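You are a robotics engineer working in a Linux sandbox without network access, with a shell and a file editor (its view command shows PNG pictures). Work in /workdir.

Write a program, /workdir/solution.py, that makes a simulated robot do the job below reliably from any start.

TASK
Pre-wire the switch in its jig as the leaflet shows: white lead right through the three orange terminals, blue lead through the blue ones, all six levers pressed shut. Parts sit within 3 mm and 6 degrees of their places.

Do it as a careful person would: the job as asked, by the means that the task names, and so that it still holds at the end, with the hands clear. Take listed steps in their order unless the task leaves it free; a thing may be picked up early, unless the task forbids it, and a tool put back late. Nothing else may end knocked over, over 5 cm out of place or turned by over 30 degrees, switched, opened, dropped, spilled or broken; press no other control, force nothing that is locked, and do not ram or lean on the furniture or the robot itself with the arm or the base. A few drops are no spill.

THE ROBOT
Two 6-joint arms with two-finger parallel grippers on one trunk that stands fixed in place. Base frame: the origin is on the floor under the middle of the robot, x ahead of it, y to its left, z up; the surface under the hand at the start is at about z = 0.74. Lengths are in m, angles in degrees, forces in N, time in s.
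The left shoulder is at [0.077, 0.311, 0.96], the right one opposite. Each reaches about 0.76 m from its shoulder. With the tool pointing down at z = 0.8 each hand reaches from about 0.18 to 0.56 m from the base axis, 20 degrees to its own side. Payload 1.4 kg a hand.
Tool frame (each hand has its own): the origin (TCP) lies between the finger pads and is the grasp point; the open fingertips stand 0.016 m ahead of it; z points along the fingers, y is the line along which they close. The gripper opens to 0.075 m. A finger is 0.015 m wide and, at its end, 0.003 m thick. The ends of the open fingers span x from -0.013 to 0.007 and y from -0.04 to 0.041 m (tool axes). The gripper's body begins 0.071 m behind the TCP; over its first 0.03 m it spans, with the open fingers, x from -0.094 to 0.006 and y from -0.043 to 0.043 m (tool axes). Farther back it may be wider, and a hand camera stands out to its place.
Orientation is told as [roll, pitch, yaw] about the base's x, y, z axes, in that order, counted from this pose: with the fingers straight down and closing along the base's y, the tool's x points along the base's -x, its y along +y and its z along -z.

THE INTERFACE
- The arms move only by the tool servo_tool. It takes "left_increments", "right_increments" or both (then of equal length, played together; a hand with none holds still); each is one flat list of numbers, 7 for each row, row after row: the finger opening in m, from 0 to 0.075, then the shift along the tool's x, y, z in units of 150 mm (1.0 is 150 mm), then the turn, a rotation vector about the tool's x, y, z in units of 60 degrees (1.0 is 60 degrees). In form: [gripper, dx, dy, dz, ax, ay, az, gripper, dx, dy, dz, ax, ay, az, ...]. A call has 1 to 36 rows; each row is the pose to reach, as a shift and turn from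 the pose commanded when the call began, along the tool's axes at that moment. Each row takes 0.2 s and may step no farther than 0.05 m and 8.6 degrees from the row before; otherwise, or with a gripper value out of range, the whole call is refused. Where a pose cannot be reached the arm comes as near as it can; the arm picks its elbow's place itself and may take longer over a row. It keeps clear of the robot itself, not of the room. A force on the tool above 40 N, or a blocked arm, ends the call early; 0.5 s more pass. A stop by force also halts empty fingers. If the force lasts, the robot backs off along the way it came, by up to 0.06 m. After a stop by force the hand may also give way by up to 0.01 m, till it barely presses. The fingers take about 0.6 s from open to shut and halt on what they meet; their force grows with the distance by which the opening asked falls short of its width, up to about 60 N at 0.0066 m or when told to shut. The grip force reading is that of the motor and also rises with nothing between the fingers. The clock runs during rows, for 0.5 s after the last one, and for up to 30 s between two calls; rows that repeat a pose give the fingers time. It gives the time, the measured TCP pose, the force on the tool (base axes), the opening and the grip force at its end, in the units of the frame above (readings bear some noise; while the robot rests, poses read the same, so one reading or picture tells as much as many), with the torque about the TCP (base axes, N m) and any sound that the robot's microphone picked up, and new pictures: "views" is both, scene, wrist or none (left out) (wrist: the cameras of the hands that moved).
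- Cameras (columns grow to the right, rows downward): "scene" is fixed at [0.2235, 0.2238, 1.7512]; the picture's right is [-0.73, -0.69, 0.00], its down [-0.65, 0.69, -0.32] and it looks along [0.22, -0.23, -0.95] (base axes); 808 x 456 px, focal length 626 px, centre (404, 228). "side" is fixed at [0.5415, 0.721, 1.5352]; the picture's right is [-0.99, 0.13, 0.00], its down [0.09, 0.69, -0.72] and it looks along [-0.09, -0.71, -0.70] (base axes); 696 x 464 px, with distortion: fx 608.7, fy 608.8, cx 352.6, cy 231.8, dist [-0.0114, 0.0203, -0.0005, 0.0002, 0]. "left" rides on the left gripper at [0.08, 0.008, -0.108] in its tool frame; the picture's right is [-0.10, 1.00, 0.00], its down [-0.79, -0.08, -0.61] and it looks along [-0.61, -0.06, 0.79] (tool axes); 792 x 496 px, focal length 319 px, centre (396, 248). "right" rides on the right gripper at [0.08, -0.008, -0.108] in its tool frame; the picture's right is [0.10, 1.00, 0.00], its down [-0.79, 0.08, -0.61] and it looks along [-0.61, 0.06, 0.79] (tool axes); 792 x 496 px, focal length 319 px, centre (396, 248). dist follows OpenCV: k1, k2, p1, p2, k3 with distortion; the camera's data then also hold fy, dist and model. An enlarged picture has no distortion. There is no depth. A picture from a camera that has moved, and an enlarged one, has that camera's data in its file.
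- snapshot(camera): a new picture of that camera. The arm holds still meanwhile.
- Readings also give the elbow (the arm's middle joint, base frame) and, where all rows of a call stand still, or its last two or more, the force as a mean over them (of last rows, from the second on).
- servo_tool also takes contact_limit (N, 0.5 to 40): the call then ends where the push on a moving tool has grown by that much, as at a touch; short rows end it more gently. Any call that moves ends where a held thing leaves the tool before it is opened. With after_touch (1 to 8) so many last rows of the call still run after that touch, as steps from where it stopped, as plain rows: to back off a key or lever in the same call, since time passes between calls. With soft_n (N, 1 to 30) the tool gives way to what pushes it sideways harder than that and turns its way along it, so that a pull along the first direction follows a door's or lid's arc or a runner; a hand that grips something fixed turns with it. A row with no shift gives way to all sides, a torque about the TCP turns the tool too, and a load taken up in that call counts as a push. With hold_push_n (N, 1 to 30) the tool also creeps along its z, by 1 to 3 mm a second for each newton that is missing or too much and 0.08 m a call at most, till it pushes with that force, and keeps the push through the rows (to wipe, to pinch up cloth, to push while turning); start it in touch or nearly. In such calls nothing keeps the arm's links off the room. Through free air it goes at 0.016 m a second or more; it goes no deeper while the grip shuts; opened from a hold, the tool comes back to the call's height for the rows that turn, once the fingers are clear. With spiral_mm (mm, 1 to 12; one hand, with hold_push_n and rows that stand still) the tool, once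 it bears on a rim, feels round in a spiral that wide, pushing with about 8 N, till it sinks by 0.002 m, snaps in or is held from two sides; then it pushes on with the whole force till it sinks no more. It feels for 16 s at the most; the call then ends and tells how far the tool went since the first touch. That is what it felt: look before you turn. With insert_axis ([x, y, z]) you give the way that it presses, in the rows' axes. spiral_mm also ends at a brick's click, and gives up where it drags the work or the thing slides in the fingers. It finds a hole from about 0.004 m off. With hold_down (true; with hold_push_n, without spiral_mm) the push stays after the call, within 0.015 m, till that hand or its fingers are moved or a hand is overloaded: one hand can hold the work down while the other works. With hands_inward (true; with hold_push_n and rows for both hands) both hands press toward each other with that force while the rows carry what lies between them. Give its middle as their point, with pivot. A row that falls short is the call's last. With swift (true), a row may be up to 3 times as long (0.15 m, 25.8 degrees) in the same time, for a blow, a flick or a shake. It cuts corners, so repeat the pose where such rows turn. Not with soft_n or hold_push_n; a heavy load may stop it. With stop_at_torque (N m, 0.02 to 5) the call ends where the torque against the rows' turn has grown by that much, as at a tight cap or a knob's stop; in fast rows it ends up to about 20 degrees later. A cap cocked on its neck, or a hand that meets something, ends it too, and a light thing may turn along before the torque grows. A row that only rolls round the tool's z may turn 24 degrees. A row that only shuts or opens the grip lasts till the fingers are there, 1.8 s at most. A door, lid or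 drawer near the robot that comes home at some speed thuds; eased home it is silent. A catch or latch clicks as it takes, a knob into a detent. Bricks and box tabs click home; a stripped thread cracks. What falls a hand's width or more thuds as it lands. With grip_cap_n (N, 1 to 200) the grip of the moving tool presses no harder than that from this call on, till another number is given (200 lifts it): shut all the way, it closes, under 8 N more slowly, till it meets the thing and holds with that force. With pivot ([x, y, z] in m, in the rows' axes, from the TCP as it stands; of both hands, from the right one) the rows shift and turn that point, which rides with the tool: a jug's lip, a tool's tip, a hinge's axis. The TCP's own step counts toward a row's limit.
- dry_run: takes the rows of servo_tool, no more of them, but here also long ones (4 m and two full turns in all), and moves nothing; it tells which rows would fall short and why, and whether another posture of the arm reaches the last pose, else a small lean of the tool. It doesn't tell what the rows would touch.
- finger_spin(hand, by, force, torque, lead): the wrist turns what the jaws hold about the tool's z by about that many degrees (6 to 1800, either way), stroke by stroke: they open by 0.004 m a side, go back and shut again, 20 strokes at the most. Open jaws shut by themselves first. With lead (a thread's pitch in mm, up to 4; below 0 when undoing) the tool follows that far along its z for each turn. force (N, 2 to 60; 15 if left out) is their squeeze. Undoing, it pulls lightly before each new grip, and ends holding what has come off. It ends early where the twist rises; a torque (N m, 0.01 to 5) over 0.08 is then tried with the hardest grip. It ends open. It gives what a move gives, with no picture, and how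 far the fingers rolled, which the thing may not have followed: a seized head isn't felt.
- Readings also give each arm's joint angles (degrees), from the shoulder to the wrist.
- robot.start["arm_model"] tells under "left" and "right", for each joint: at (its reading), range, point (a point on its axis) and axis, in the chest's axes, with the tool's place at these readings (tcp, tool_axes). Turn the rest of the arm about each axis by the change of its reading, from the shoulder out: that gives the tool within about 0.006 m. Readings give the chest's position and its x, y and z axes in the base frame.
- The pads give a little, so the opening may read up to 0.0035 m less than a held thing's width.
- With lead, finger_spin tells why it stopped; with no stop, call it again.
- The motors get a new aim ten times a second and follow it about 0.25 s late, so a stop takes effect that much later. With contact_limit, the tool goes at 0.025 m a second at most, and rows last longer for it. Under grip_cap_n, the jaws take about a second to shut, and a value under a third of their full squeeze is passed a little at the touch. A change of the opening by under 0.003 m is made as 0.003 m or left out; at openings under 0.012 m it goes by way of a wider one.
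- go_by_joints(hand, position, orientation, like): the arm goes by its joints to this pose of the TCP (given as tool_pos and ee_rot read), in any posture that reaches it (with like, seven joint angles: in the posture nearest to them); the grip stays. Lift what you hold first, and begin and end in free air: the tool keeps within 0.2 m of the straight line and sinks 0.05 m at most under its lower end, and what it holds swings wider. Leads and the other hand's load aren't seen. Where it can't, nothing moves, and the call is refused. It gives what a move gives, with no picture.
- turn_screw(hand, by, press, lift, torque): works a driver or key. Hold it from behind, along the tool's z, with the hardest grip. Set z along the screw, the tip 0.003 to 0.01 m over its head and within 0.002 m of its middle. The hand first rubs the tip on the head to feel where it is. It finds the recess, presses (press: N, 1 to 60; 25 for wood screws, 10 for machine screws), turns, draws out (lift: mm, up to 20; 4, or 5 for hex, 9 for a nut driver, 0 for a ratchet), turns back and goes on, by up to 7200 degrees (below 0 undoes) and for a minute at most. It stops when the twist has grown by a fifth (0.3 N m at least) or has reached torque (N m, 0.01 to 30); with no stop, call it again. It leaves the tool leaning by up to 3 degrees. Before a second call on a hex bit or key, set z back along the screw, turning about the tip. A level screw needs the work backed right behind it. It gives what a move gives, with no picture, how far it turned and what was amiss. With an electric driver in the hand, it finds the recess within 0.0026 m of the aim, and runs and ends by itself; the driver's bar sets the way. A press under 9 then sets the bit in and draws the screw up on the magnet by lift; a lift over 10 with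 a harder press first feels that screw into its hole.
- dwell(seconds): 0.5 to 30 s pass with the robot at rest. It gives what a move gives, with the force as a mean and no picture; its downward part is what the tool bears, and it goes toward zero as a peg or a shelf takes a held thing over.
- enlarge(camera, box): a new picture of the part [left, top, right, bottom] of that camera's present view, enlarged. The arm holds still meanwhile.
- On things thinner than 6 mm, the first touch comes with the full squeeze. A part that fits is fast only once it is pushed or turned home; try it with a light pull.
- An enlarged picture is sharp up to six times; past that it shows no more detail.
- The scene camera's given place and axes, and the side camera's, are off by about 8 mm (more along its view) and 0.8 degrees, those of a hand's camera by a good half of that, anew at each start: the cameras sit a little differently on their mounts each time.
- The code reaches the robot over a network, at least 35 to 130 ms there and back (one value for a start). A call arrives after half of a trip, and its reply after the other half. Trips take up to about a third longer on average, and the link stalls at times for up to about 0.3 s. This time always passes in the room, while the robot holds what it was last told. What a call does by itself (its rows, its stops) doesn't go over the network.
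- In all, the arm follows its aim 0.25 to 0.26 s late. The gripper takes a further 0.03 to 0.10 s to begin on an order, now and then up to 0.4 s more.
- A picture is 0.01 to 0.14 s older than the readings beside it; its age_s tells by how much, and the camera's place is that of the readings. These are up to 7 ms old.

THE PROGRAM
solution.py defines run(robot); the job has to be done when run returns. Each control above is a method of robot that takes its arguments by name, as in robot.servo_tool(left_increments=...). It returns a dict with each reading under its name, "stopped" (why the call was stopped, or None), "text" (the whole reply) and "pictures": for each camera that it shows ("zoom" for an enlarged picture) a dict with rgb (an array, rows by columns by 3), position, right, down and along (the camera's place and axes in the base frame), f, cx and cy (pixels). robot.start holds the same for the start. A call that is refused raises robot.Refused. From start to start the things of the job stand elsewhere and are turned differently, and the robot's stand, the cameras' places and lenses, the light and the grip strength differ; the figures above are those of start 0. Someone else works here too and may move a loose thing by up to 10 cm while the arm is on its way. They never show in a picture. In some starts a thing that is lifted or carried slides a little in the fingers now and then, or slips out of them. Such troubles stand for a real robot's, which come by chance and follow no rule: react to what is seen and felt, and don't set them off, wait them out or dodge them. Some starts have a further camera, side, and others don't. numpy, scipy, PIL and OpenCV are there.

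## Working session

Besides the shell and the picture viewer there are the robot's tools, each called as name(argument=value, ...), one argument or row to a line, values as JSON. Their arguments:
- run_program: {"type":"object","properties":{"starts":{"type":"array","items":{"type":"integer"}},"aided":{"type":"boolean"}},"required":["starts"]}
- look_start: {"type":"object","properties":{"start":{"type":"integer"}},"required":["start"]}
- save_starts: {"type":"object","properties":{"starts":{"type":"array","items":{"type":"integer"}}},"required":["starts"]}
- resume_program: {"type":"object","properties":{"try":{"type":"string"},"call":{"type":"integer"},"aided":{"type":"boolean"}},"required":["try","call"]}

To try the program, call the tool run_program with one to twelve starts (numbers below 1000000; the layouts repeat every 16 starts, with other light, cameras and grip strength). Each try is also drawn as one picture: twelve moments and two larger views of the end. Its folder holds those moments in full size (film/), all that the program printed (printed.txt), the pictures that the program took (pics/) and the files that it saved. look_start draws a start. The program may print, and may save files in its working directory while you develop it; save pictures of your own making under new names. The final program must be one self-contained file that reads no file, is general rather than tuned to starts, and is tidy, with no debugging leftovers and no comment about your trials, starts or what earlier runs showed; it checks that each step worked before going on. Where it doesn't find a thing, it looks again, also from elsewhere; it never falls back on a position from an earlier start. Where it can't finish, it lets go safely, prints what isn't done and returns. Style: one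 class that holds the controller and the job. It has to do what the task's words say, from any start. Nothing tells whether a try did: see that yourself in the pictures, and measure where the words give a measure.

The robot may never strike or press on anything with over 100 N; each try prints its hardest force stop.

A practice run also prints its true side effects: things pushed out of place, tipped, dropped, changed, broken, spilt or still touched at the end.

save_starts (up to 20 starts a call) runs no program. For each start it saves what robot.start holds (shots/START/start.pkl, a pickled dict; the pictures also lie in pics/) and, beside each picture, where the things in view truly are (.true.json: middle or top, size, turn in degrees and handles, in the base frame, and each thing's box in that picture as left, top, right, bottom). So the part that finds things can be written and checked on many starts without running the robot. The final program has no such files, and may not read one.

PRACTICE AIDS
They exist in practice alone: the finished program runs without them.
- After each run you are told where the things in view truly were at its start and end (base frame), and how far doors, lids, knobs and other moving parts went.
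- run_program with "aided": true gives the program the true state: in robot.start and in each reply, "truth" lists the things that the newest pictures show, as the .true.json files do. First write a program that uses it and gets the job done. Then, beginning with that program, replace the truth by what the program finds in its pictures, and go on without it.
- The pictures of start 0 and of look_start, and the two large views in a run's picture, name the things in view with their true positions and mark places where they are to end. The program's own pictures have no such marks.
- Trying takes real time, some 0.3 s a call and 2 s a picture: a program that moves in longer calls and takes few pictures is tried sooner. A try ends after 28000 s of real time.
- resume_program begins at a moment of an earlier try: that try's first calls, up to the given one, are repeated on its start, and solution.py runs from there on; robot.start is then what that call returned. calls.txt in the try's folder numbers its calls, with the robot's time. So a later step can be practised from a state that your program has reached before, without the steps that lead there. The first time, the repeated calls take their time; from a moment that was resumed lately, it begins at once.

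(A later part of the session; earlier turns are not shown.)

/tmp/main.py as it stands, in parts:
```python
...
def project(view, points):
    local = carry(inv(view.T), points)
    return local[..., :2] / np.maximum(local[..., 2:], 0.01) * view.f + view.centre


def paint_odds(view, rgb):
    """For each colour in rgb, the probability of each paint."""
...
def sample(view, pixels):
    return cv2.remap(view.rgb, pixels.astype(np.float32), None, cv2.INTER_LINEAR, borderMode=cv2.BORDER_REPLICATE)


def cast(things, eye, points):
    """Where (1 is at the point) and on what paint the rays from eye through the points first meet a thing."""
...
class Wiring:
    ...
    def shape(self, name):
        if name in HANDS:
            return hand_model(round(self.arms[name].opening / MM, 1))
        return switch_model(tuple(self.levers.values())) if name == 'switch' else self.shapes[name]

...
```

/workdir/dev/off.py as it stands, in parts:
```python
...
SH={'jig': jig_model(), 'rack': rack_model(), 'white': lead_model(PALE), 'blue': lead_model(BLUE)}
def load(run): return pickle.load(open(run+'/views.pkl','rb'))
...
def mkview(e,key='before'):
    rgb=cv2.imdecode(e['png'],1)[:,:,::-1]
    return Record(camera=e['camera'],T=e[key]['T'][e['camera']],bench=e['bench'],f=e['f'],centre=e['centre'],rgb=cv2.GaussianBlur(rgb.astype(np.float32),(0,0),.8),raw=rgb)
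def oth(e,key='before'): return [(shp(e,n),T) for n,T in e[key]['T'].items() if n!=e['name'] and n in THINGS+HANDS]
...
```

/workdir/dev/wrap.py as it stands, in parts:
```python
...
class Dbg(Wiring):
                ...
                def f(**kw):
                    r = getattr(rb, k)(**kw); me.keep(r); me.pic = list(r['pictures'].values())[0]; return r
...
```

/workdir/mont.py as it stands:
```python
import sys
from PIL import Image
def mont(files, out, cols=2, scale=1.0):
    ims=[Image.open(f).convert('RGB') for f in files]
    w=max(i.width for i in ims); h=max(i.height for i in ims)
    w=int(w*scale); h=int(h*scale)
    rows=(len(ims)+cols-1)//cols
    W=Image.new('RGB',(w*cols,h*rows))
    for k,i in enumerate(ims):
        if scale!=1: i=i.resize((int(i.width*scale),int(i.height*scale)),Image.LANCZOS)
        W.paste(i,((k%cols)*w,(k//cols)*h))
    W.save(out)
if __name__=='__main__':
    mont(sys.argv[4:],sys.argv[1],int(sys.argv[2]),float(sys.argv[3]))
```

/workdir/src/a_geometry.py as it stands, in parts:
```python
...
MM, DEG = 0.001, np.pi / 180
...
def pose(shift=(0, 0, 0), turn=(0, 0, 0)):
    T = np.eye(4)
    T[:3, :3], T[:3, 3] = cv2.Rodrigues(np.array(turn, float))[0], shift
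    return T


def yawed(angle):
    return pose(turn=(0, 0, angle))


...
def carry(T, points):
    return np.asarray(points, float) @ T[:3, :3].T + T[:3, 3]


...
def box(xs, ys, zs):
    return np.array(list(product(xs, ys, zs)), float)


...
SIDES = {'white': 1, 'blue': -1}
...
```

View /tmp/m.jpg

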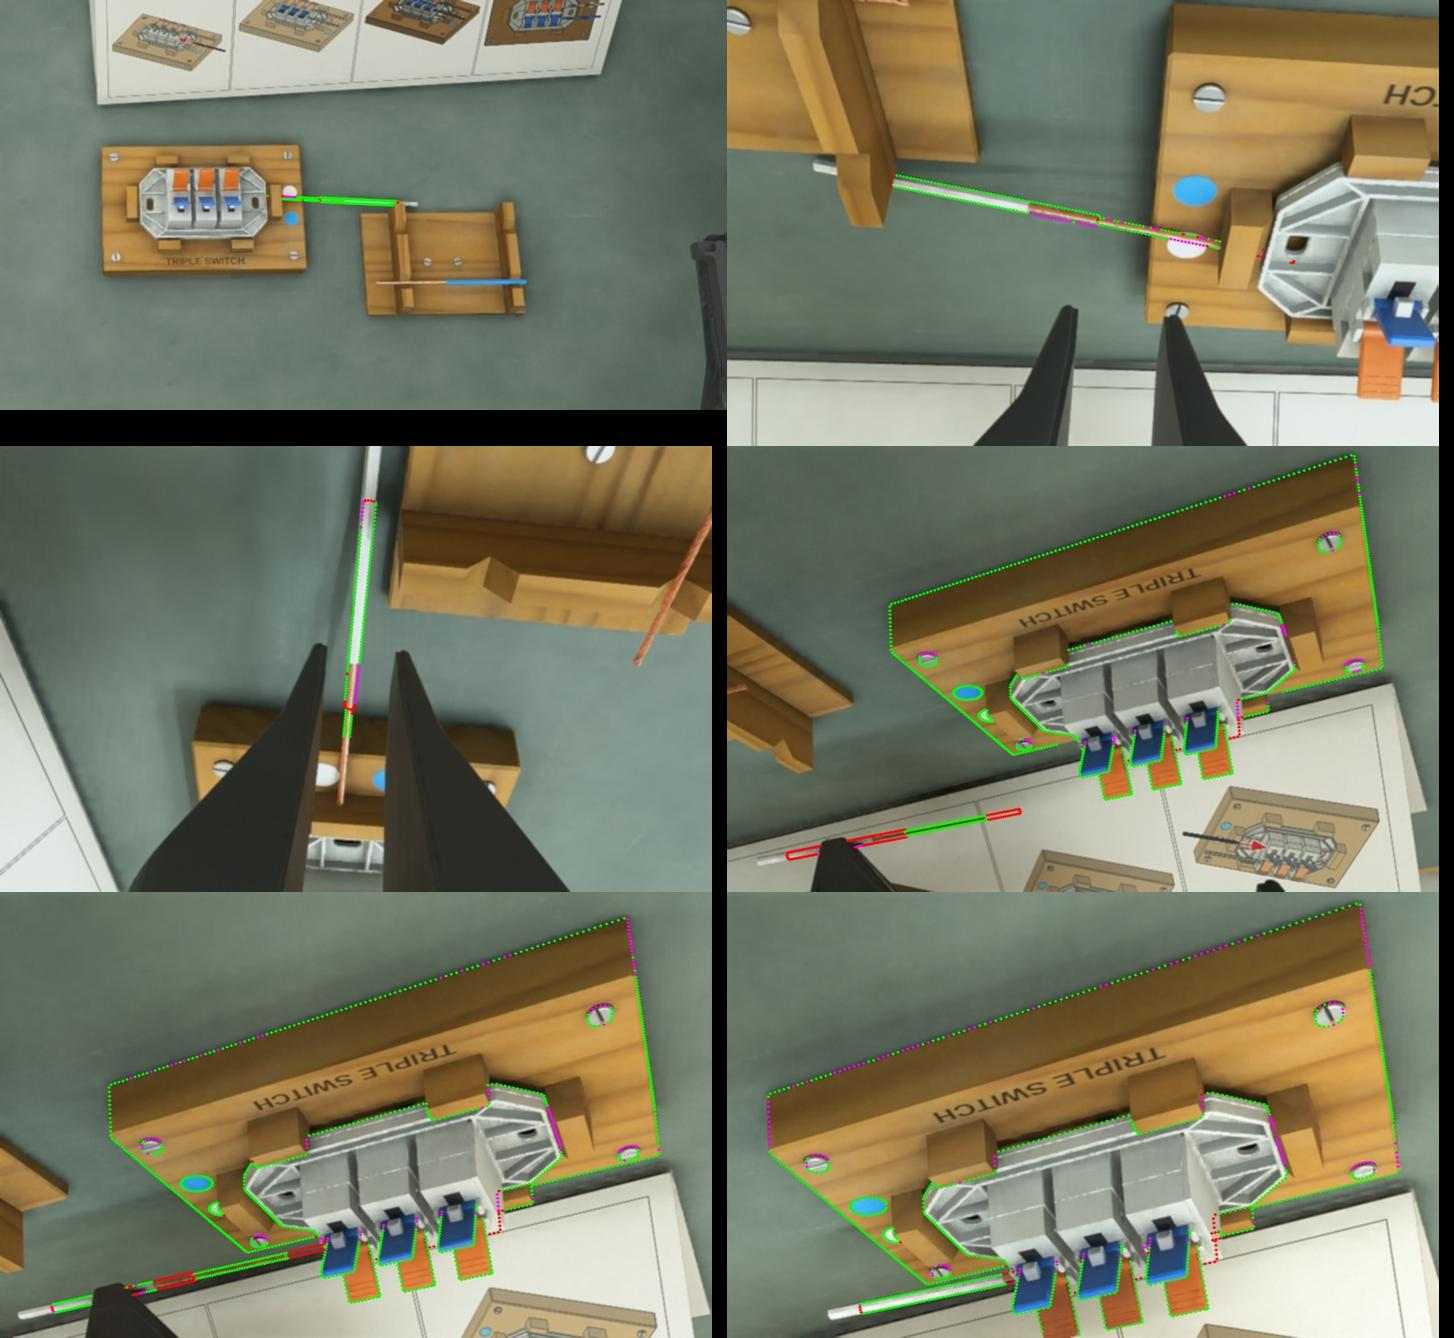

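```bash
cd /workdir && cat > dev/slide.py <<'EOF'
import glob
exec(open('/workdir/dev/off.py').read())
def slide(view, shape, T, others):
    eye, xs = view.T[:3, 3], np.arange(-90, 90.1, .5) * MM
    points = carry(T, box(xs, [0], [0]))
    aside = np.cross(points - eye, T[:3, 0])
    pixels = project(view, points + np.multiply.outer([0, -3.5 * MM, 3.5 * MM], aside / norm(aside, axis=1, keepdims=True)))
    odds = paint_odds(view, sample(view, pixels))
    shown = (cast(others, eye, points)[0] > 0.99) & ((pixels > 0) & (pixels < view.rgb.shape[1::-1])).all((0, 2))
    bare, shifts = (odds[0] * odds[1:]).sum(-1).max(0), xs[np.abs(xs) < 0.03]
    score = -(shifts / 0.01) ** 2
    for corners, paint in zip(shape.corners, shape.paints):
        covered = (xs > corners[:, 0].min() + shifts[:, None]) & (xs < corners[:, 0].max() + shifts[:, None])
        score += covered @ (np.log((odds[0, :, paint] + .1) / (bare + .1)) * shown)
    return shifts[score.argmax()], score.max() - score[np.abs(shifts) < 1.1 * MM].max()
if __name__ == '__main__':
  for run in sys.argv[1:]:
    out = []
    for e in load(run):
        if e['name'] in SIDES and e['ok']:
            v = mkview(e); d, gain = slide(v, SH[e['name']], e['fit'], oth(e))
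            tr = e['after']['truth']; t = tr.get(e['name'] + ' bridge lead'); s = tr.get('lever-terminal switch')
            err = np.nan
            if t and 'switch' in e['after']['known']:
                A = e['after']['T']; off = np.array(s['centre']) - carry(A['switch'], (0, 0, .014))
                err = (np.array(t['centre']) - off - A[e['name']][:3, 3]) @ A[e['name']][:3, 0] * 1000
            out.append('v%d%s:%.1f(%.0f|%.0f)' % (e['n'], e['camera'][0], d * 1000, gain, err) + ('!' if abs(d * 1000 - err) > 4 else ''))
    print(run, ' '.join(out))
EOF
python3 dev/slide.py runs/032_start10[5678]
```

```text
runs/032_start105 v8s:0.0(0|1) v8s:0.0(0|1) v12s:0.0(0|1) v13s:0.0(0|1) v22s:0.0(0|-0) v23s:0.0(0|0) v25r:-1.0(0|-1) v26r:-1.0(0|-1) v29s:1.0(0|-2) v30r:-0.5(0|0) v31l:-0.5(0|1) v32s:0.0(0|0) v34r:-1.0(0|-1) v35r:-1.5(0|-0) v37l:1.0(0|-0) v39l:1.0(0|-0) v41l:1.0(0|-1) v43l:1.0(0|0) v45l:1.5(1|0) v47l:1.5(0|-0) v49l:1.0(0|1) v50l:1.5(1|1) v52s:1.5(2|1) v53s:0.0(0|1) v55l:1.0(0|0) v58l:1.0(0|0) v61l:1.5(1|-0) v64l:1.0(0|-1) v66s:1.0(0|-0) v67s:0.0(0|1) v69r:0.0(0|-1) v70r:-1.0(0|-1) v72l:0.0(0|1) v74l:-0.5(0|-0) v76s:1.5(0|0) v78s:-3.5(7|-0) v79l:0.0(0|1) v80r:0.0(0|1) v82r:-1.0(0|-0) v83r:-1.5(4|-0) v85s:1.0(0|0) v87s:-0.5(0|1) v88l:0.0(0|1) v89r:0.0(0|1) v91r:-0.5(0|0) v92r:0.0(0|1) v94l:0.5(0|0) v96l:0.5(0|0) v98l:0.5(0|-0) v100l:0.5(0|1) v102l:1.0(0|0) v104l:0.5(0|0) v106l:1.5(3|1) v107l:1.5(2|1) v109s:1.0(0|0) v110s:1.5(4|0) v112l:1.0(0|0) v112l:1.5(2|1) v115l:1.0(0|0) v115l:8.5(67|8) v118l:1.0(0|-1) v118l:0.0(0|-0) v120s:1.0(0|-1) v121s:0.0(0|-0) v124s:1.0(0|-1) v125s:1.5(0|-0) v128s:1.0(0|-1) v129s:1.5(1|-0) v132s:1.0(0|-1) v133s:1.5(1|-0) v136s:1.0(0|-1) v137s:1.5(1|-0) v140s:1.0(0|-1) v141s:1.5(1|-0) v144s:1.0(0|-1) v145s:1.5(1|-0) v148s:1.0(0|-1) v149s:1.5(1|-0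) v152s:1.0(0|-1) v153s:1.5(1|-0) v156s:1.0(0|-1) v157s:1.5(1|-0) v160s:1.0(0|-1) v161s:1.5(2|-0) v164s:1.0(0|-1) v165s:1.5(2|-0) v168s:1.0(0|-1) v169s:1.5(2|-0) v172s:1.0(0|-1) v173s:1.5(2|-0) v176s:1.0(0|-1) v177s:1.5(2|-0) v180s:1.0(0|-1) v181s:1.5(1|-0)
runs/032_start106 v16s:0.0(0|-1) v16s:0.0(0|-2) v20s:0.0(0|-1) v21s:0.0(0|-1) v32s:0.0(0|-0) v33s:0.0(0|-0) v42s:0.0(0|-1) v43s:0.0(0|-1) v45r:0.5(0|-1) v46r:-0.5(0|-1) v49s:19.5(110|20) v50r:20.0(129|20) v51l:19.5(151|20) v52s:0.0(0|-1) v54r:17.0(131|19) v55r:15.0(112|19)! v57l:15.0(117|15) v59l:17.0(165|16) v61l:16.0(74|15) v63l:16.5(86|16) v65l:16.0(98|16) v67l:14.0(77|14) v68l:13.0(64|14) v70s:13.0(104|14) v71s:0.0(0|0) v73l:13.0(72|13) v76l:12.0(52|12) v79l:10.5(70|10) v82l:10.5(64|10) v84s:10.5(85|10) v85s:0.0(0|0) v87r:-0.5(0|-1) v88r:0.0(0|-1) v90l:0.0(0|0) v92l:0.5(0|0) v94l:0.5(0|0) v96l:0.5(0|0) v98l:0.5(0|1) v100l:0.0(0|0) v102l:0.0(0|-0) v104l:0.5(0|1) v106s:10.5(83|10) v107s:0.0(0|1) v109r:-1.0(0|-1) v110r:-0.5(0|-1) v112l:0.5(0|-0) v114l:0.5(0|0) v116l:1.5(2|-0) v117l:1.5(2|0) v119s:11.0(84|10) v120s:1.0(0|0) v122l:10.5(60|10) v122l:1.5(2|1) v125l:9.5(64|9) v125l:1.5(2|-0) v128l:9.5(61|8) v128l:1.5(2|-1) v131l:9.5(55|9) v131l:1.5(0|-0) v133s:8.0(64|8) v134s:1.0(0|0)
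runs/032_start107 v7s:0.0(0|-0) v7s:0.0(0|-0) v11s:0.0(0|-0) v12s:0.0(0|-0) v21s:0.0(0|-0) v22s:0.0(0|-0) v24r:-0.5(0|-1) v25r:-1.0(0|-1) v27l:1.0(0|1) v29l:1.0(0|1) v32s:13.5(84|19)! v33r:20.0(132|20) v34l:18.0(114|20) v35s:0.0(0|-0) v37r:16.0(112|19) v38r:14.0(112|19)! v40l:16.0(160|16) v42l:17.0(162|16) v44l:17.5(172|16) v46l:17.5(169|16) v48l:17.0(107|15) v50l:16.5(101|15) v52l:19.0(56|16) v54l:17.0(54|16) v55l:16.0(78|16) v57s:16.0(140|16) v58s:0.0(0|0) v60l:15.5(103|15) v63l:15.0(94|15) v65l:15.0(80|15) v67l:14.5(87|14) v70l:15.0(94|15) v73l:14.5(53|13) v75s:14.5(132|13) v76s:0.0(0|0) v78r:-1.0(0|0) v79r:-1.0(0|0) v81s:14.5(131|13) v83s:1.0(0|1) v84r:0.0(0|0) v85l:0.5(0|0) v87r:-0.5(0|1) v88r:0.0(0|1) v90l:0.0(0|0) v92l:0.0(0|0) v94l:0.0(0|0) v96l:0.5(0|-0) v98l:0.0(0|0) v100l:0.0(0|-0) v102l:1.5(2|1) v103l:1.5(2|1) v105s:13.0(117|12) v106s:1.5(1|0) v108l:13.0(71|12) v108l:1.5(2|0) v110l:12.5(68|11) v110l:1.5(2|-0) v113l:11.5(73|11) v113l:1.0(0|-0) v116l:11.5(71|11) v116l:1.0(0|1) v119l:10.5(65|10) v119l:1.5(2|-0) v121s:11.5(95|10) v122s:1.5(1|0)
runs/032_start108 v8s:0.0(0|-2) v8s:0.0(0|-1) v12s:0.0(0|-1) v13s:0.0(0|-1) v22s:0.0(0|-1) v23s:0.0(0|-1) v32s:0.0(0|-0) v33s:0.0(0|-0) v35r:-1.0(0|-1) v36r:-1.0(0|-1) v38l:-0.5(0|-0) v40l:1.0(0|1) v42l:0.5(0|0) v44l:1.0(0|-0) v47s:16.5(136|17) v48r:15.0(60|12) v49l:12.0(75|13) v50s:0.0(0|-1) v52r:-0.5(0|5)! v53r:-0.5(0|5)! v55l:1.0(0|-0) v57l:2.0(2|0) v59l:1.5(2|0) v61l:1.5(2|1) v63l:1.0(0|-0) v65l:0.5(0|-0) v67l:1.5(0|-0) v68l:1.5(1|0) v70s:1.5(2|0) v71s:0.0(0|-0) v73r:1.5(1|0) v76r:1.0(0|-1) v79r:1.0(0|0) v82r:1.0(0|0) v84s:1.0(0|0) v85s:0.0(0|-0) v87r:0.5(0|-1) v88r:-1.0(0|-1) v90l:0.0(0|0) v92l:0.5(0|1) v94s:1.0(0|0) v96s:-1.5(1|-2) v97r:0.0(0|-1) v98l:0.0(0|-1) v100r:-1.5(2|-0) v101r:-1.0(0|-0) v103l:0.0(0|-0) v105l:0.0(0|1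) v107l:0.5(0|0) v109l:0.5(0|0) v111l:0.5(0|-0) v113l:1.5(2|-0) v115l:1.5(5|1) v116l:1.5(2|0) v118s:1.0(0|0) v119s:1.5(1|0) v121r:1.0(0|0) v121r:1.5(2|0) v124r:1.0(0|0) v124r:1.5(2|1) v127r:1.0(0|-1) v127r:1.5(2|-1) v130r:1.0(0|-1) v130r:1.5(2|-1) v132s:1.0(0|-1) v133s:1.5(3|-1)
```

```bash
cd /workdir && grep -an "v10[6-9]\|v11[0-9]\|v12[01]" runs/032_start105/dbg.txt | head -1; awk '/v106 /{f=1} f{print} /v121 /{exit}' runs/032_start105/dbg.txt | cut -c1-190; r=runs/032_start105; python3 mont.py /tmp/m.jpg 2 0.9 $r/v112.jpg $r/v113.jpg $r/v114.jpg $r/v115.jpg $r/v118.jpg $r/v121.jpg
```

```text
211: 440.6 v106 left camera jig OK share 0.85 n 390 inn [ 0.13  0.62 -0.35 -0.02 -0.01  0.  ] sig [0.59 2.17 1.65 0.13 0.13 0.13] chi 0.6
 440.6 v106 left camera jig OK share 0.85 n 390 inn [ 0.13  0.62 -0.35 -0.02 -0.01  0.  ] sig [0.59 2.17 1.65 0.13 0.13 0.13] chi 0.6
 440.6 v106 left camera switch OK share 0.87 n 138 inn [-0.09  0.19  0.37  0.01 -0.19  0.11] sig [1.17 2.21 1.6  0.39 0.37 0.4 ] chi 1.3
 440.6 v106 left camera blue OK share 0.66 n 78 inn [-1.84 -3.45  5.06  0.    0.02  0.08] sig [ 4.69  9.62 13.17  0.27  1.69  1.42] chi 0.5
 440.6 TIP [55.2   0.53  0.03] in switch: est [ 30.19 -10.9   23.6 ] true [ 31. -12.  24.]
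 440.6 FEED True (0, 0.3) from [-1.05 -0.88 -0.09] to [55.2   0.53  0.03]
 446.2 v107 left camera jig OK share 0.79 n 401 inn [-0.15  0.63 -0.06  0.02 -0.02  0.01] sig [0.93 2.23 1.79 0.15 0.16 0.15] chi 0.7
 446.2 v107 left camera switch OK share 0.85 n 312 inn [-0.06  0.02 -0.1  -0.06  0.17 -0.04] sig [0.63 2.19 1.59 0.26 0.22 0.28] chi 0.9
 446.2 v107 left camera blue OK share 0.79 n 107 inn [ 0.04 -1.22 -0.59  0.    1.29 -1.96] sig [1.63 1.77 2.37 0.27 1.8  1.5 ] chi 3.3
 446.2 STEP take_stock 
 455.5 v108 scene camera switch OK share 0.59 n 276 inn [ 0.31  0.87 -0.88 -0.02  0.04 -0.06] sig [2.37 2.07 7.85 0.23 0.21 0.23] chi 1.5
 455.5 LEVERS ok scene camera [0, 0, 0, 60, 60, 60] [0.0, -0.0, 0.0, 60.0, 60.0, 60.0]
 455.5 v109 scene camera white OK share 0.97 n 91 inn [ 0.3   0.37 -1.1  -0.01  0.12  0.25] sig [2.7  0.6  7.94 0.32 0.52 0.25] chi 2.0
 455.5 v110 scene camera blue OK share 0.88 n 109 inn [ 0.72  0.36 -0.97 -0.    0.83  0.64] sig [2.75 1.14 7.97 0.29 1.54 1.16] chi 0.8
 455.5 STEP shut_levers ('blue',)
 455.5 PLAN ('left', 4, 40)
 463.1 v112 left camera jig OK share 0.97 n 469 inn [ 0.39 -1.96  1.15 -0.06  0.12  0.01] sig [3.03 3.27 3.26 0.5  0.42 0.45] chi 1.0
 463.1 v112 left camera switch OK share 0.74 n 282 inn [-0.03 -0.51  0.88 -0.1   0.05 -0.25] sig [1.03 1.42 1.52 0.29 0.3  1.02] chi 0.7
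 463.1 LEVERS ok left camera [0, 0, 0, 60, 60, 60] [0.0, -0.0, 0.0, 60.0, 60.0, 60.0]
 463.1 v112 left camera white OK share 0.86 n 96 inn [-0.2   0.1   0.54 -0.01 -0.08  0.23] sig [1.1  0.59 1.54 0.33 0.49 0.29] chi 1.3
 463.1 v112 left camera blue OK share 0.98 n 135 inn [-0.18 -0.32  0.41 -0.    0.02 -0.01] sig [1.13 0.51 1.46 0.32 0.52 0.36] chi 0.8
 463.1 PRESS (-1, 19.5)
 480.1 v113 left camera jig OK share 0.95 n 461 inn [-0.16 -0.26 -0.33  0.03 -0.09  0.04] sig [1.99 2.15 2.26 0.38 0.32 0.35] chi 0.8
 480.1 v113 left camera switch OK share 0.79 n 331 inn [-0.13 -0.09  0.21 -0.   -0.01 -0.1 ] sig [0.33 0.81 1.32 0.23 0.22 0.25] chi 0.7
 483.7 DOWN [ 20.41 -10.82  38.76] w 9.9
 491.3 ST [20, 0, 60, 0, 60, 0] [0.476, 0.1, 0.772] tilt 0
 492.8 REPLY ['heard: click']
 497.9 v115 left camera jig OK share 0.94 n 486 inn [-0.5   0.62 -0.05  0.07  0.01  0.09] sig [2.7  2.98 2.84 0.47 0.38 0.43] chi 0.3
 497.9 v115 left camera switch OK share 0.78 n 297 inn [ 0.25 -0.36 -0.01  0.06  0.11 -0.48] sig [1.04 1.42 1.49 0.29 0.29 1.03] chi 0.8
 497.9 LEVERS ok left camera [0, 0, 0, 60, 60, 0] [0.0, -0.0, -0.0, 60.0, 60.0, 0.4]
 497.9 v115 left camera white OK share 0.90 n 104 inn [ 0.13 -0.05  0.54 -0.01 -0.09  0.15] sig [1.18 0.59 1.53 0.33 0.48 0.28] chi 0.9
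 497.9 v115 left camera blue OK share 0.81 n 113 inn [ 0.18 -0.05  0.44 -0.03  0.01  0.13] sig [1.19 0.49 1.47 0.34 0.51 0.31] chi 0.7
 497.9 PRESS (-1, 0)
 506.7 v116 left camera jig OK share 0.95 n 451 inn [-0.02 -0.11 -0.6  -0.01 -0.05 -0.02] sig [1.42 1.65 1.87 0.3  0.26 0.28] chi 0.5
 506.7 v116 left camera switch OK share 0.83 n 299 inn [-0.06  0.12 -0.11 -0.02  0.02 -0.09] sig [0.31 0.8  1.27 0.23 0.21 0.23] chi 0.5
 518.5 DOWN [  0.19 -12.04  36.89] w 9.9
 526.0 ST [0, 0, 23, 0, 60, 0] [0.475, 0.1, 0.772] tilt 2
 527.4 REPLY ['heard: click']
 532.7 v118 left camera jig OK share 0.93 n 482 inn [ 0.32  0.08  0.15  0.02 -0.05 -0.07] sig [3.02 3.31 3.1  0.53 0.41 0.47] chi 0.2
 532.7 v118 left camera switch OK share 0.85 n 342 inn [-0.08 -0.26 -0.02  0.2   0.08 -0.4 ] sig [1.04 1.42 1.5  0.29 0.29 1.02] chi 0.9
 532.7 LEVERS ok left camera [0, 0, 0, 60, 0, 0] [0.0, -0.0, -0.0, 60.0, 0.0, 0.1]
 532.7 v118 left camera white OK share 0.81 n 91 inn [-0.13 -0.04  0.17 -0.   -0.03  0.03] sig [1.18 0.59 1.53 0.33 0.48 0.27] chi 0.2
 532.7 v118 left camera blue OK share 0.96 n 158 inn [ 8.54  0.37  0.67 -0.04 -0.27  0.76] sig [1.39 0.48 1.47 0.34 0.51 0.29] chi 7.8
 532.7 STEP take_stock 
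 538.4 v119 scene camera switch OK share 0.58 n 262 inn [ 0.21  0.13 -0.58  0.02  0.05 -0.  ] sig [2.35 2.06 7.81 0.25 0.23 0.25] chi 0.3
 538.4 LEVERS ok scene camera [0, 0, 0, 60, 0, 0] [0.0, -0.0, -0.0, 60.0, 0.0, 0.1]
 538.4 v120 scene camera white OK share 0.98 n 90 inn [-0.2   0.01  0.47 -0.    0.03  0.03] sig [2.67 0.57 7.91 0.33 0.48 0.24] chi 0.2
 538.4 v121 scene camera blue OK share 0.90 n 139 inn [-0.83  0.5   2.45 -0.01 -0.12 -0.01] sig [2.7  0.79 7.84 0.35 0.63 0.28] chi 0.9
```

View /tmp/m.jpg

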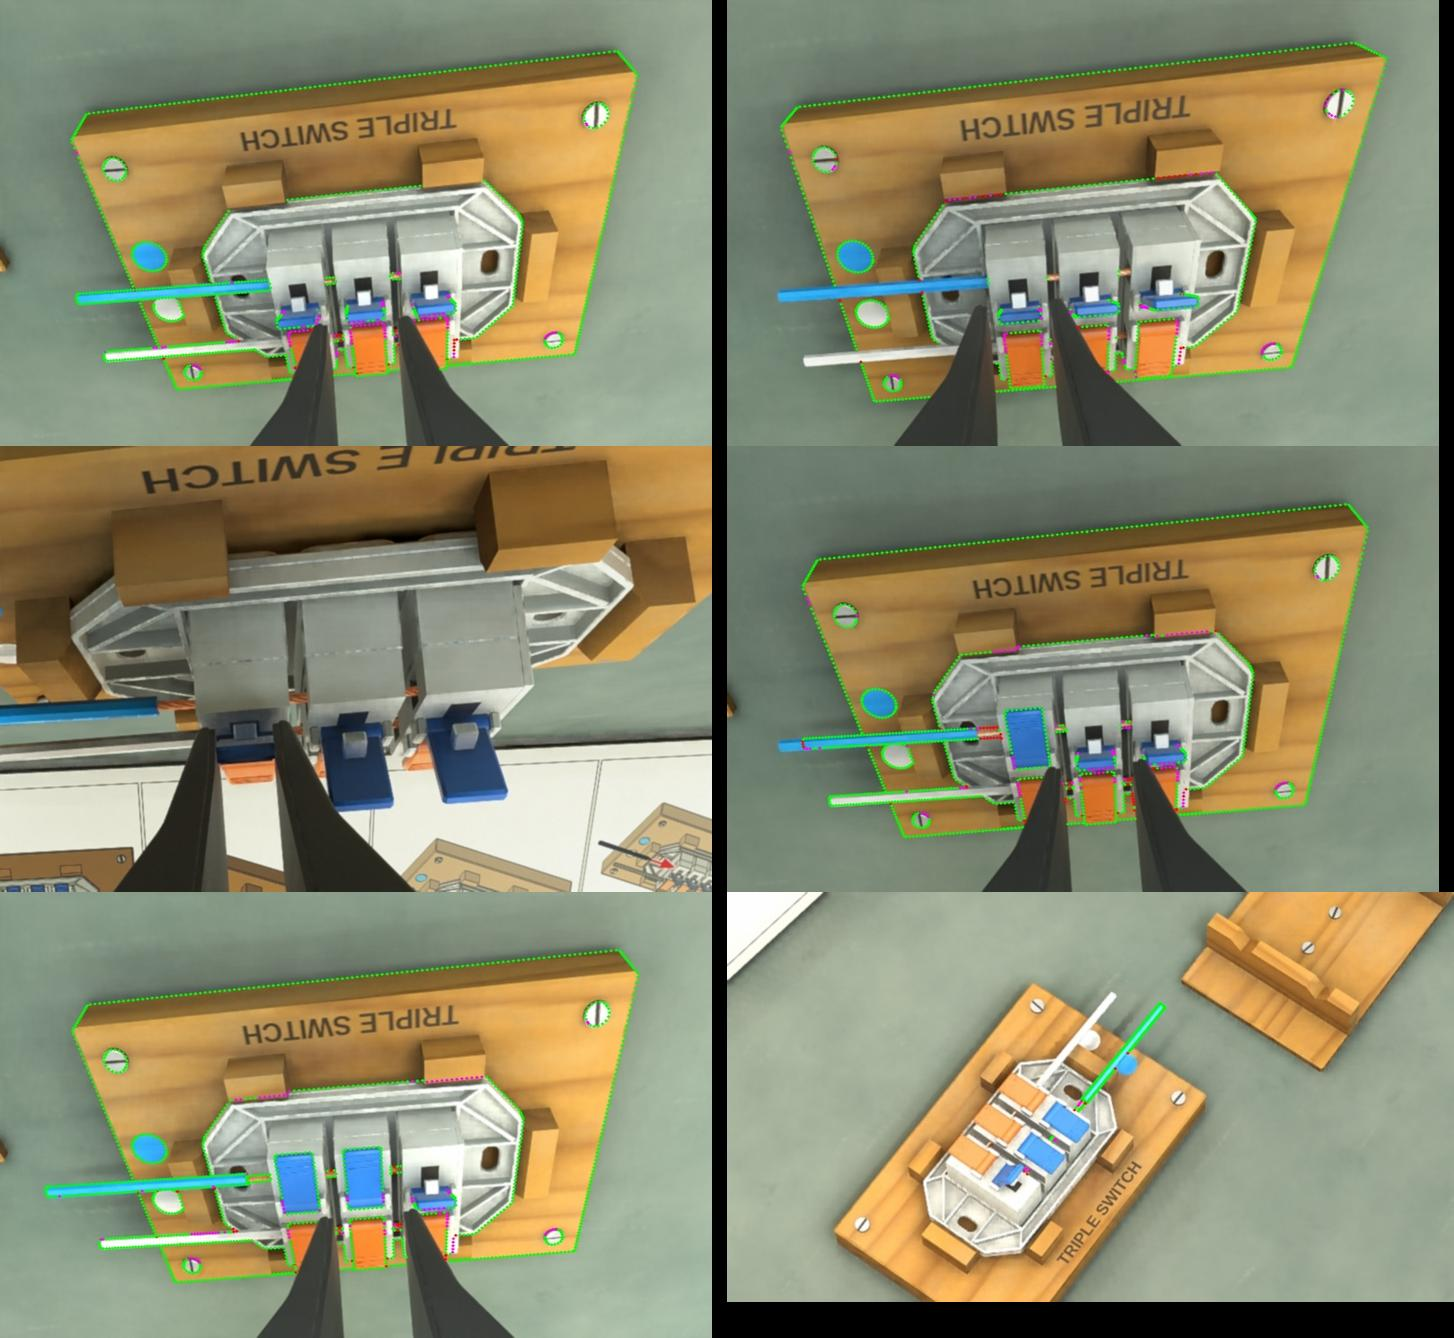

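```bash
cd /workdir && cat > dev/creep.py <<'EOF'
exec(open('/workdir/dev/off.py').read())
for run in sys.argv[1:]:
    seq = {'white': [], 'blue': []}; last = None
    for e in load(run):
        tr = e['after']['truth']; s = tr.get('lever-terminal switch')
        if e['name'] in SIDES and e['after']['parent'][e['name']] == 'switch' and e['camera'] != 'scene camera':
            t = tr[e['name'] + ' bridge lead']; S = pose(s['centre']) @ yawed(s['yaw'] * DEG)
            x = carry(inv(S), t['centre'])[0] * 1000
            n = sum(a == 0 for (sd, _), a in e['after']['levers'].items() if sd == SIDES[e['name']])
            if not seq[e['name']] or seq[e['name']][-1][0] != n or n == 0: seq[e['name']].append((n, round(x)))
    print(run[5:], *[k + ' ' + ' '.join('%d:%d' % p for p in v) + ' |' for k, v in seq.items()])
EOF
ls runs | tail -30 | tr '\n' ' '; python3 dev/creep.py runs/02[89]_* runs/03*; grep -a " ST " runs/032_*/dbg.txt | sed 's/.*start//;s/dbg.txt//' | awk '{print $1, $NF}' | tr '\n' ';'
```

```text
027_start1 027_start2 028_start10 028_start11 028_start12 028_start13 028_start14 028_start15 028_start19 028_start4 028_start6 028_start7 028_start8 028_start9 029_start10 030_start10 030_start101 030_start102 030_start103 030_start104 030_start14 030_start19 030_start6 031_start103 031_start11 032_start105 032_start106 032_start107 032_start108 032_start109 028_start10 white 0:31 0:31 1:31 2:31 3:31 | blue 0:31 |
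028_start11 white 0:31 0:31 1:31 2:31 3:32 | blue 0:31 0:31 0:31 0:31 1:31 2:31 3:31 |
028_start12 white 0:30 0:30 1:31 2:32 3:31 | blue 0:31 0:31 1:31 2:31 3:30 |
028_start13 white 0:31 0:31 1:32 2:31 3:31 | blue 0:31 0:31 1:31 2:30 3:31 |
028_start14 white  | blue  |
028_start15 white 0:31 0:31 1:31 2:31 3:30 | blue 0:31 0:31 0:31 1:31 2:30 3:31 |
028_start19 white 0:31 1:31 2:30 3:31 | blue 0:30 0:30 1:31 2:32 3:31 |
028_start4 white 0:31 0:31 1:31 2:31 3:31 | blue 0:31 0:31 1:30 2:30 3:31 |
028_start6 white  | blue  |
028_start7 white 0:31 0:31 1:31 2:31 3:31 | blue 0:31 0:31 1:31 2:31 3:32 |
028_start8 white 0:32 0:32 1:32 2:32 3:31 | blue 0:31 0:31 1:31 2:31 3:34 |
028_start9 white 0:31 0:31 1:32 2:31 3:31 | blue 0:31 0:31 1:31 2:31 3:30 |
105/: 0;105/: 0;105/: 0;105/: 0;105/: 2;106/: 0;106/: 0;106/: 3;106/: 1;106/: 0;106/: 0;107/: 2;107/: 0;107/: 3;107/: 0;107/: 0;107/: 0;108/: 1;108/: 3;108/: 0;108/: 0;108/: 0;108/: 0;Traceback (most recent call last):
  File "/workdir/dev/creep.py", line 4, in <module>
    for e in load(run):
             ~~~~^^^^^
  File "<string>", line 7, in load
FileNotFoundError: [Errno 2] No such file or directory: 'runs/029_start10/views.pkl'
```

```bash
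cd /workdir && python3 dev/creep.py runs/03[012]*[0-9] 2>&1 | tail -16; awk '/v113 /{f=1} f{print} /v115 /{exit}' runs/032_start105/dbg.txt | head -3 >/dev/null; grep -n "" runs/032_start105/calls.txt | awk -F'[: ]+' '$0 ~ /48[0-9]\.|49[0-3]\./' | cut -c1-200 | head -20
```

```text
030_start10 white 0:31 0:31 1:31 2:31 3:31 | blue 0:31 0:31 1:33 2:33 3:33 |
030_start101 white 0:31 0:31 1:32 2:30 3:31 | blue 0:31 0:31 1:31 2:31 3:31 |
030_start102 white 0:31 0:31 1:30 2:31 3:31 | blue 0:30 0:30 0:30 0:30 1:30 2:31 3:31 |
030_start103 white 0:31 0:31 1:30 2:30 3:31 | blue 0:31 0:31 0:31 1:31 2:32 3:31 |
030_start104 white 0:31 1:32 2:32 3:31 | blue 0:31 1:31 2:30 3:31 |
030_start14 white 0:30 0:30 1:32 2:31 3:31 | blue 0:31 0:31 1:30 2:30 3:30 |
030_start19 white 0:31 0:31 1:31 2:30 3:30 | blue 0:31 0:31 1:32 2:32 3:31 |
030_start6 white 0:31 0:31 1:31 2:31 3:31 | blue 0:31 0:31 0:31 1:31 2:33 3:32 |
031_start103 white 0:31 0:31 1:30 2:30 3:32 | blue 0:31 0:31 1:32 2:33 3:33 |
031_start11 white 0:31 0:31 1:32 2:31 3:31 | blue 0:31 0:31 1:30 2:31 3:31 |
032_start105 white 0:31 0:31 1:31 2:31 3:31 | blue 0:31 0:31 1:39 2:39 |
032_start106 white 0:41 0:41 1:40 2:40 3:40 | blue 0:58 0:58 0:31 0:31 1:30 2:30 3:31 |
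032_start107 white 0:43 0:43 1:43 2:43 3:42 | blue 0:31 0:31 0:30 1:31 2:32 3:31 |
032_start108 white 0:31 0:31 1:30 2:31 3:31 | blue 0:31 0:31 1:31 2:30 3:30 |
032_start109 white  | blue  |
275:275 480.1 s servo_tool
276:276 480.2 s enlarge
277:277 482.4 s servo_tool
278:278 483.7 s servo_tool
279:279 491.3 s servo_tool
280:280 491.5 s enlarge
281:281 492.8 s servo_tool
```

```bash
cd /workdir && cp solution.py /tmp/stage_build.py && cat dev/x13.py && cat > solution.py <<'EOF'
def run(robot):
    r = robot.enlarge(camera='left', box=[200, 100, 600, 400])
    for t in r['truth']:
        if 'lead' in t['name'] or 'switch' in t['name']: print(t['name'], t.get('centre'), t.get('yaw'), t.get('tilt'))
    print({k: v for k, v in robot.start.items() if k.startswith('left')})
EOF
```

```text
class X(Dbg):
    def push(self, hand, path, forces, point=TIP):
        self.pushing = True; super().push(hand, path, forces); self.pushing = False
    def command(self, hand, aims):
        if not getattr(self, 'pushing', False): return super().command(hand, aims)
        S = self.where('switch'); T0 = self.where(hand)
        for a, b in zip([0, 5, 9, 13, 17, 21, 24, 27, 29], [5, 9, 13, 17, 21, 24, 27, 29, 40]):
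            super().command(hand, aims[a:b]); self.picture(hand, [S[:3, 3]], 0.08); t = self.truth; s = t['lever-terminal switch']
            dz = np.mean([t[k + ' orange terminal lever']['pivot'][2] - t[k + ' blue terminal lever']['pivot'][2] for k in ('first', 'second', 'third')])
            T = self.where(hand)
            self.say('ARC', b, [round(k['now']) for n, k in sorted(t.items()) if 'terminal lever' in n and 1 < k['now'] < 59], 'c', (np.array(s['centre']) - S[:3, 3]) * 1000 - [0, 0, 14], 'tilt', s['tilt'], 'dz %.1f' % (dz * 1000),
                     'pin', carry(inv(S) @ T, PINCH) * 1000, 'rot %.0f' % (apart(T0, T)[1] / DEG), 'F', np.array(self.reading[hand + '_contact_force']))
def run(robot):
    w = X(robot)
    try: w.work()
    finally: w.flush()
```

resume_program(
  try="032_start105",
  call=278,
  aided=true,
)

```text
start 105: the program ran to its end; ended at 484 s after 1 calls; force stops 0; side effects: lever switch blue1 is still touched; picture: runs/033_start105/film.png
truly, at the start (base frame, m): lever-terminal switch middle [0.502, 0.3, 0.754], turned 178.0 degrees; white bridge lead middle [0.452, -0.09, 0.765], turned -90.0 degrees; blue bridge lead middle [0.408, -0.09, 0.765], turned -90.0 degrees; grey bell push module middle [0.42, 0.49, 0.757], turned -90.0 degrees; white socket module middle [0.42, 0.435, 0.757], turned -90.0 degrees; cream switch module middle [0.42, 0.38, 0.757], turned -90.0 degrees; red pigtail middle [0.511, 0.484, 0.788], turned -90.0 degrees; brown pigtail middle [0.512, 0.452, 0.788], turned -90.0 degrees; white pigtail middle [0.512, 0.418, 0.788], turned -90.0 degrees; first blue terminal lever middle [0.482, 0.31, 0.776], turned to 60.0 degrees (shut 0.0, open 60.0); blue pigtail middle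 [0.547, 0.483, 0.788], turned -90.0 degrees; green pigtail middle [0.547, 0.45, 0.788], turned -90.0 degrees; first orange terminal lever middle [0.482, 0.291, 0.776], turned to 60.0 degrees (shut 0.0, open 60.0); black pigtail middle [0.548, 0.418, 0.788], turned -90.0 degrees; second blue terminal lever middle [0.502, 0.309, 0.776], turned to 60.0 degrees (shut 0.0, open 60.0); yellow pigtail middle [0.548, 0.386, 0.788], turned -90.0 degrees
truly, at the end (base frame, m): lever-terminal switch middle [0.476, 0.1, 0.772], turned -90.0 degrees; white bridge lead middle [0.487, 0.069, 0.781], turned -91.0 degrees; blue bridge lead middle [0.464, 0.06, 0.78], turned -90.0 degrees; first blue terminal lever middle [0.466, 0.08, 0.794], turned to 60.0 degrees (shut 0.0, open 60.0); second blue terminal lever middle [0.466, 0.1, 0.794], turned to 60.0 degrees (shut 0.0, open 60.0); first orange terminal lever middle [0.489, 0.08, 0.787], turned to 0.0 degrees (shut 0.0, open 60.0); second orange terminal lever middle [0.489, 0.1, 0.787], turned to -0.0 degrees (shut 0.0, open 60.0); third blue terminal lever middle [0.466, 0.119, 0.794], turned to 60.0 degrees (shut 0.0, open 60.0); third orange terminal lever middle [0.489, 0.119, 0.787], turned to 0.0 degrees (shut 0.0, open 60.0); triple switch leaflet middle [0.753, 0.118, 0.873], turned -97.0 degrees; cream switch module middle [0.42, 0.38, 0.757], turned -90.0 degrees; yellow pigtail middle [0.548, 0.386, 0.788], turned -90.0 degrees; white pigtail middle [0.512, 0.418, 0.788], turned -90.0 degrees; black pigtail middle [0.548, 0.418, 0.788], turned -90.0 degrees; white socket module middle [0.42, 0.435, 0.757], turned -90.0 degrees; brown pigtail middle [0.512, 0.452, 0.788], turned -90.0 degrees
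truly, parts that move: first blue terminal lever turns from 0 (shut) to 60 (open) degrees: 60 at the start, 60 to 60 on the way, 60 at the end; first orange terminal lever turns from 0 (shut) to 60 (open) degrees: 60 at the start, 0 to 60 on the way, 0 at the end; second blue terminal lever turns from 0 (shut) to 60 (open) degrees: 60 at the start, 60 to 60 on the way, 60 at the end; second orange terminal lever turns from 0 (shut) to 60 (open) degrees: 60 at the start, 0 to 60 on the way, -0 at the end; third orange terminal lever turns from 0 (shut) to 60 (open) degrees: 60 at the start, 0 to 60 on the way, 0 at the end; third blue terminal lever turns from 0 (shut) to 60 (open) degrees: 60 at the start, 60 to 60 on the way, 60 at the end
lever-terminal switch [0.476, 0.1, 0.772] -90.0 0
white bridge lead [0.487, 0.069, 0.781] -91.0 159
blue bridge lead [0.464, 0.06, 0.78] -90.0 152
triple switch leaflet [0.753, 0.118, 0.873] -97.0 0
cream switch module [0.42, 0.38, 0.757] -90.0 0
{'left_tool_pos': [0.4647, 0.0718, 0.8159], 'left_ee_rot': [-4.0, -6.9, 0.4], 'left_contact_force': [2.6, -0.8, 1.8], 'left_mean force': [1.82, -1.21, 0.93], 'left_wrist_torque': [0.04, 0.01, -0.02], 'left_gripper_width': 0.0099, 'left_grasp_force': 50.1, 'left_joint angles': [26.8, 51.3, 0.0, 67.6, 53.1, 89.6, 27.0], 'left_elbow': [0.262, 0.1979, 1.125], "left joints allow a turn about the tool's z of": [150.0, -90.0]}
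```

resume_program(
  try="032_start105",
  call=277,
  aided=true,
)

```text
start 105: the program ran to its end; ended at 483 s after 1 calls; force stops 0; side effects: none; picture: runs/034_start105/film.png
truly, at the start (base frame, m): lever-terminal switch middle [0.502, 0.3, 0.754], turned 178.0 degrees; white bridge lead middle [0.452, -0.09, 0.765], turned -90.0 degrees; blue bridge lead middle [0.408, -0.09, 0.765], turned -90.0 degrees; grey bell push module middle [0.42, 0.49, 0.757], turned -90.0 degrees; white socket module middle [0.42, 0.435, 0.757], turned -90.0 degrees; cream switch module middle [0.42, 0.38, 0.757], turned -90.0 degrees; red pigtail middle [0.511, 0.484, 0.788], turned -90.0 degrees; brown pigtail middle [0.512, 0.452, 0.788], turned -90.0 degrees; white pigtail middle [0.512, 0.418, 0.788], turned -90.0 degrees; first blue terminal lever middle [0.482, 0.31, 0.776], turned to 60.0 degrees (shut 0.0, open 60.0); blue pigtail middle [0.547, 0.483, 0.788], turned -90.0 degrees; green pigtail middle [0.547, 0.45, 0.788], turned -90.0 degrees; first orange terminal lever middle [0.482, 0.291, 0.776], turned to 60.0 degrees (shut 0.0, open 60.0); black pigtail middle [0.548, 0.418, 0.788], turned -90.0 degrees; second blue terminal lever middle [0.502, 0.309, 0.776], turned to 60.0 degrees (shut 0.0, open 60.0); yellow pigtail middle [0.548, 0.386, 0.788], turned -90.0 degrees
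truly, at the end (base frame, m): lever-terminal switch middle [0.476, 0.101, 0.772], turned -90.0 degrees; white bridge lead middle [0.487, 0.07, 0.781], turned -90.0 degrees; blue bridge lead middle [0.464, 0.07, 0.78], turned -91.0 degrees; first blue terminal lever middle [0.466, 0.081, 0.794], turned to 60.0 degrees (shut 0.0, open 60.0); second blue terminal lever middle [0.466, 0.101, 0.794], turned to 60.0 degrees (shut 0.0, open 60.0); first orange terminal lever middle [0.489, 0.081, 0.787], turned to 0.0 degrees (shut 0.0, open 60.0); second orange terminal lever middle [0.489, 0.101, 0.787], turned to -0.0 degrees (shut 0.0, open 60.0); third blue terminal lever middle [0.466, 0.12, 0.794], turned to 60.0 degrees (shut 0.0, open 60.0); third orange terminal lever middle [0.489, 0.12, 0.787], turned to 0.0 degrees (shut 0.0, open 60.0); triple switch leaflet middle [0.753, 0.118, 0.873], turned -97.0 degrees; cream switch module middle [0.42, 0.38, 0.757], turned -90.0 degrees; yellow pigtail middle [0.548, 0.386, 0.788], turned -90.0 degrees; white pigtail middle [0.512, 0.418, 0.788], turned -90.0 degrees; black pigtail middle [0.548, 0.418, 0.788], turned -90.0 degrees; white socket module middle [0.42, 0.435, 0.757], turned -90.0 degrees; brown pigtail middle [0.512, 0.452, 0.788], turned -90.0 degrees
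truly, parts that move: first blue terminal lever turns from 0 (shut) to 60 (open) degrees: 60 at the start, 60 to 60 on the way, 60 at the end; first orange terminal lever turns from 0 (shut) to 60 (open) degrees: 60 at the start, 0 to 60 on the way, 0 at the end; second blue terminal lever turns from 0 (shut) to 60 (open) degrees: 60 at the start, 60 to 60 on the way, 60 at the end; second orange terminal lever turns from 0 (shut) to 60 (open) degrees: 60 at the start, 0 to 60 on the way, -0 at the end; third orange terminal lever turns from 0 (shut) to 60 (open) degrees: 60 at the start, 0 to 60 on the way, 0 at the end; third blue terminal lever turns from 0 (shut) to 60 (open) degrees: 60 at the start, 60 to 60 on the way, 60 at the end
lever-terminal switch [0.476, 0.101, 0.772] -90.0 0
white bridge lead [0.487, 0.07, 0.781] -90.0 158
blue bridge lead [0.464, 0.07, 0.78] -91.0 153
triple switch leaflet [0.753, 0.118, 0.873] -97.0 0
cream switch module [0.42, 0.38, 0.757] -90.0 0
{'left_tool_pos': [0.4656, 0.0716, 0.8164], 'left_ee_rot': [-4.1, -7.1, 0.4], 'left_contact_force': [2.0, -0.4, 0.7], 'left_wrist_torque': [0.0, 0.0, -0.03], 'left_gripper_width': 0.0149, 'left_grasp_force': 0.1, 'left_joint angles': [26.8, 51.3, 0.0, 67.5, 53.1, 89.6, 27.0], 'left_elbow': [0.2621, 0.198, 1.125], "left joints allow a turn about the tool's z of": [150.0, -90.0]}
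```

```bash
cd /workdir && cat > solution.py <<'EOF'
def run(robot):
    def show(tag, r):
        e = robot.enlarge(camera='left', box=[200, 100, 600, 400])
        print(tag, r['time_s'], r['left_gripper_width'], r['left_grasp_force'], r['stopped'], [t['centre'] for t in e['truth'] if 'blue bridge' in t['name'] or 'terminal switch' in t['name']])
    show('start', robot.start)
    for cap in (2, 1, 4):
        show('cap %s' % cap, robot.servo_tool(left_increments=[0, 0, 0, 0, 0, 0, 0] * 2, grip_cap_n=cap))
        show('full', robot.servo_tool(left_increments=[0, 0, 0, 0, 0, 0, 0] * 2, grip_cap_n=200))
        show('open', robot.servo_tool(left_increments=[0.015, 0, 0, 0, 0, 0, 0] * 2))
        show('shift', robot.servo_tool(left_increments=[0.015, 0, -0.003 / .15, 0, 0, 0, 0] * 2 + [0.015, 0, -0.0012 / .15, 0, 0, 0, 0] * 2))
EOF
```

```text
(no output)
```

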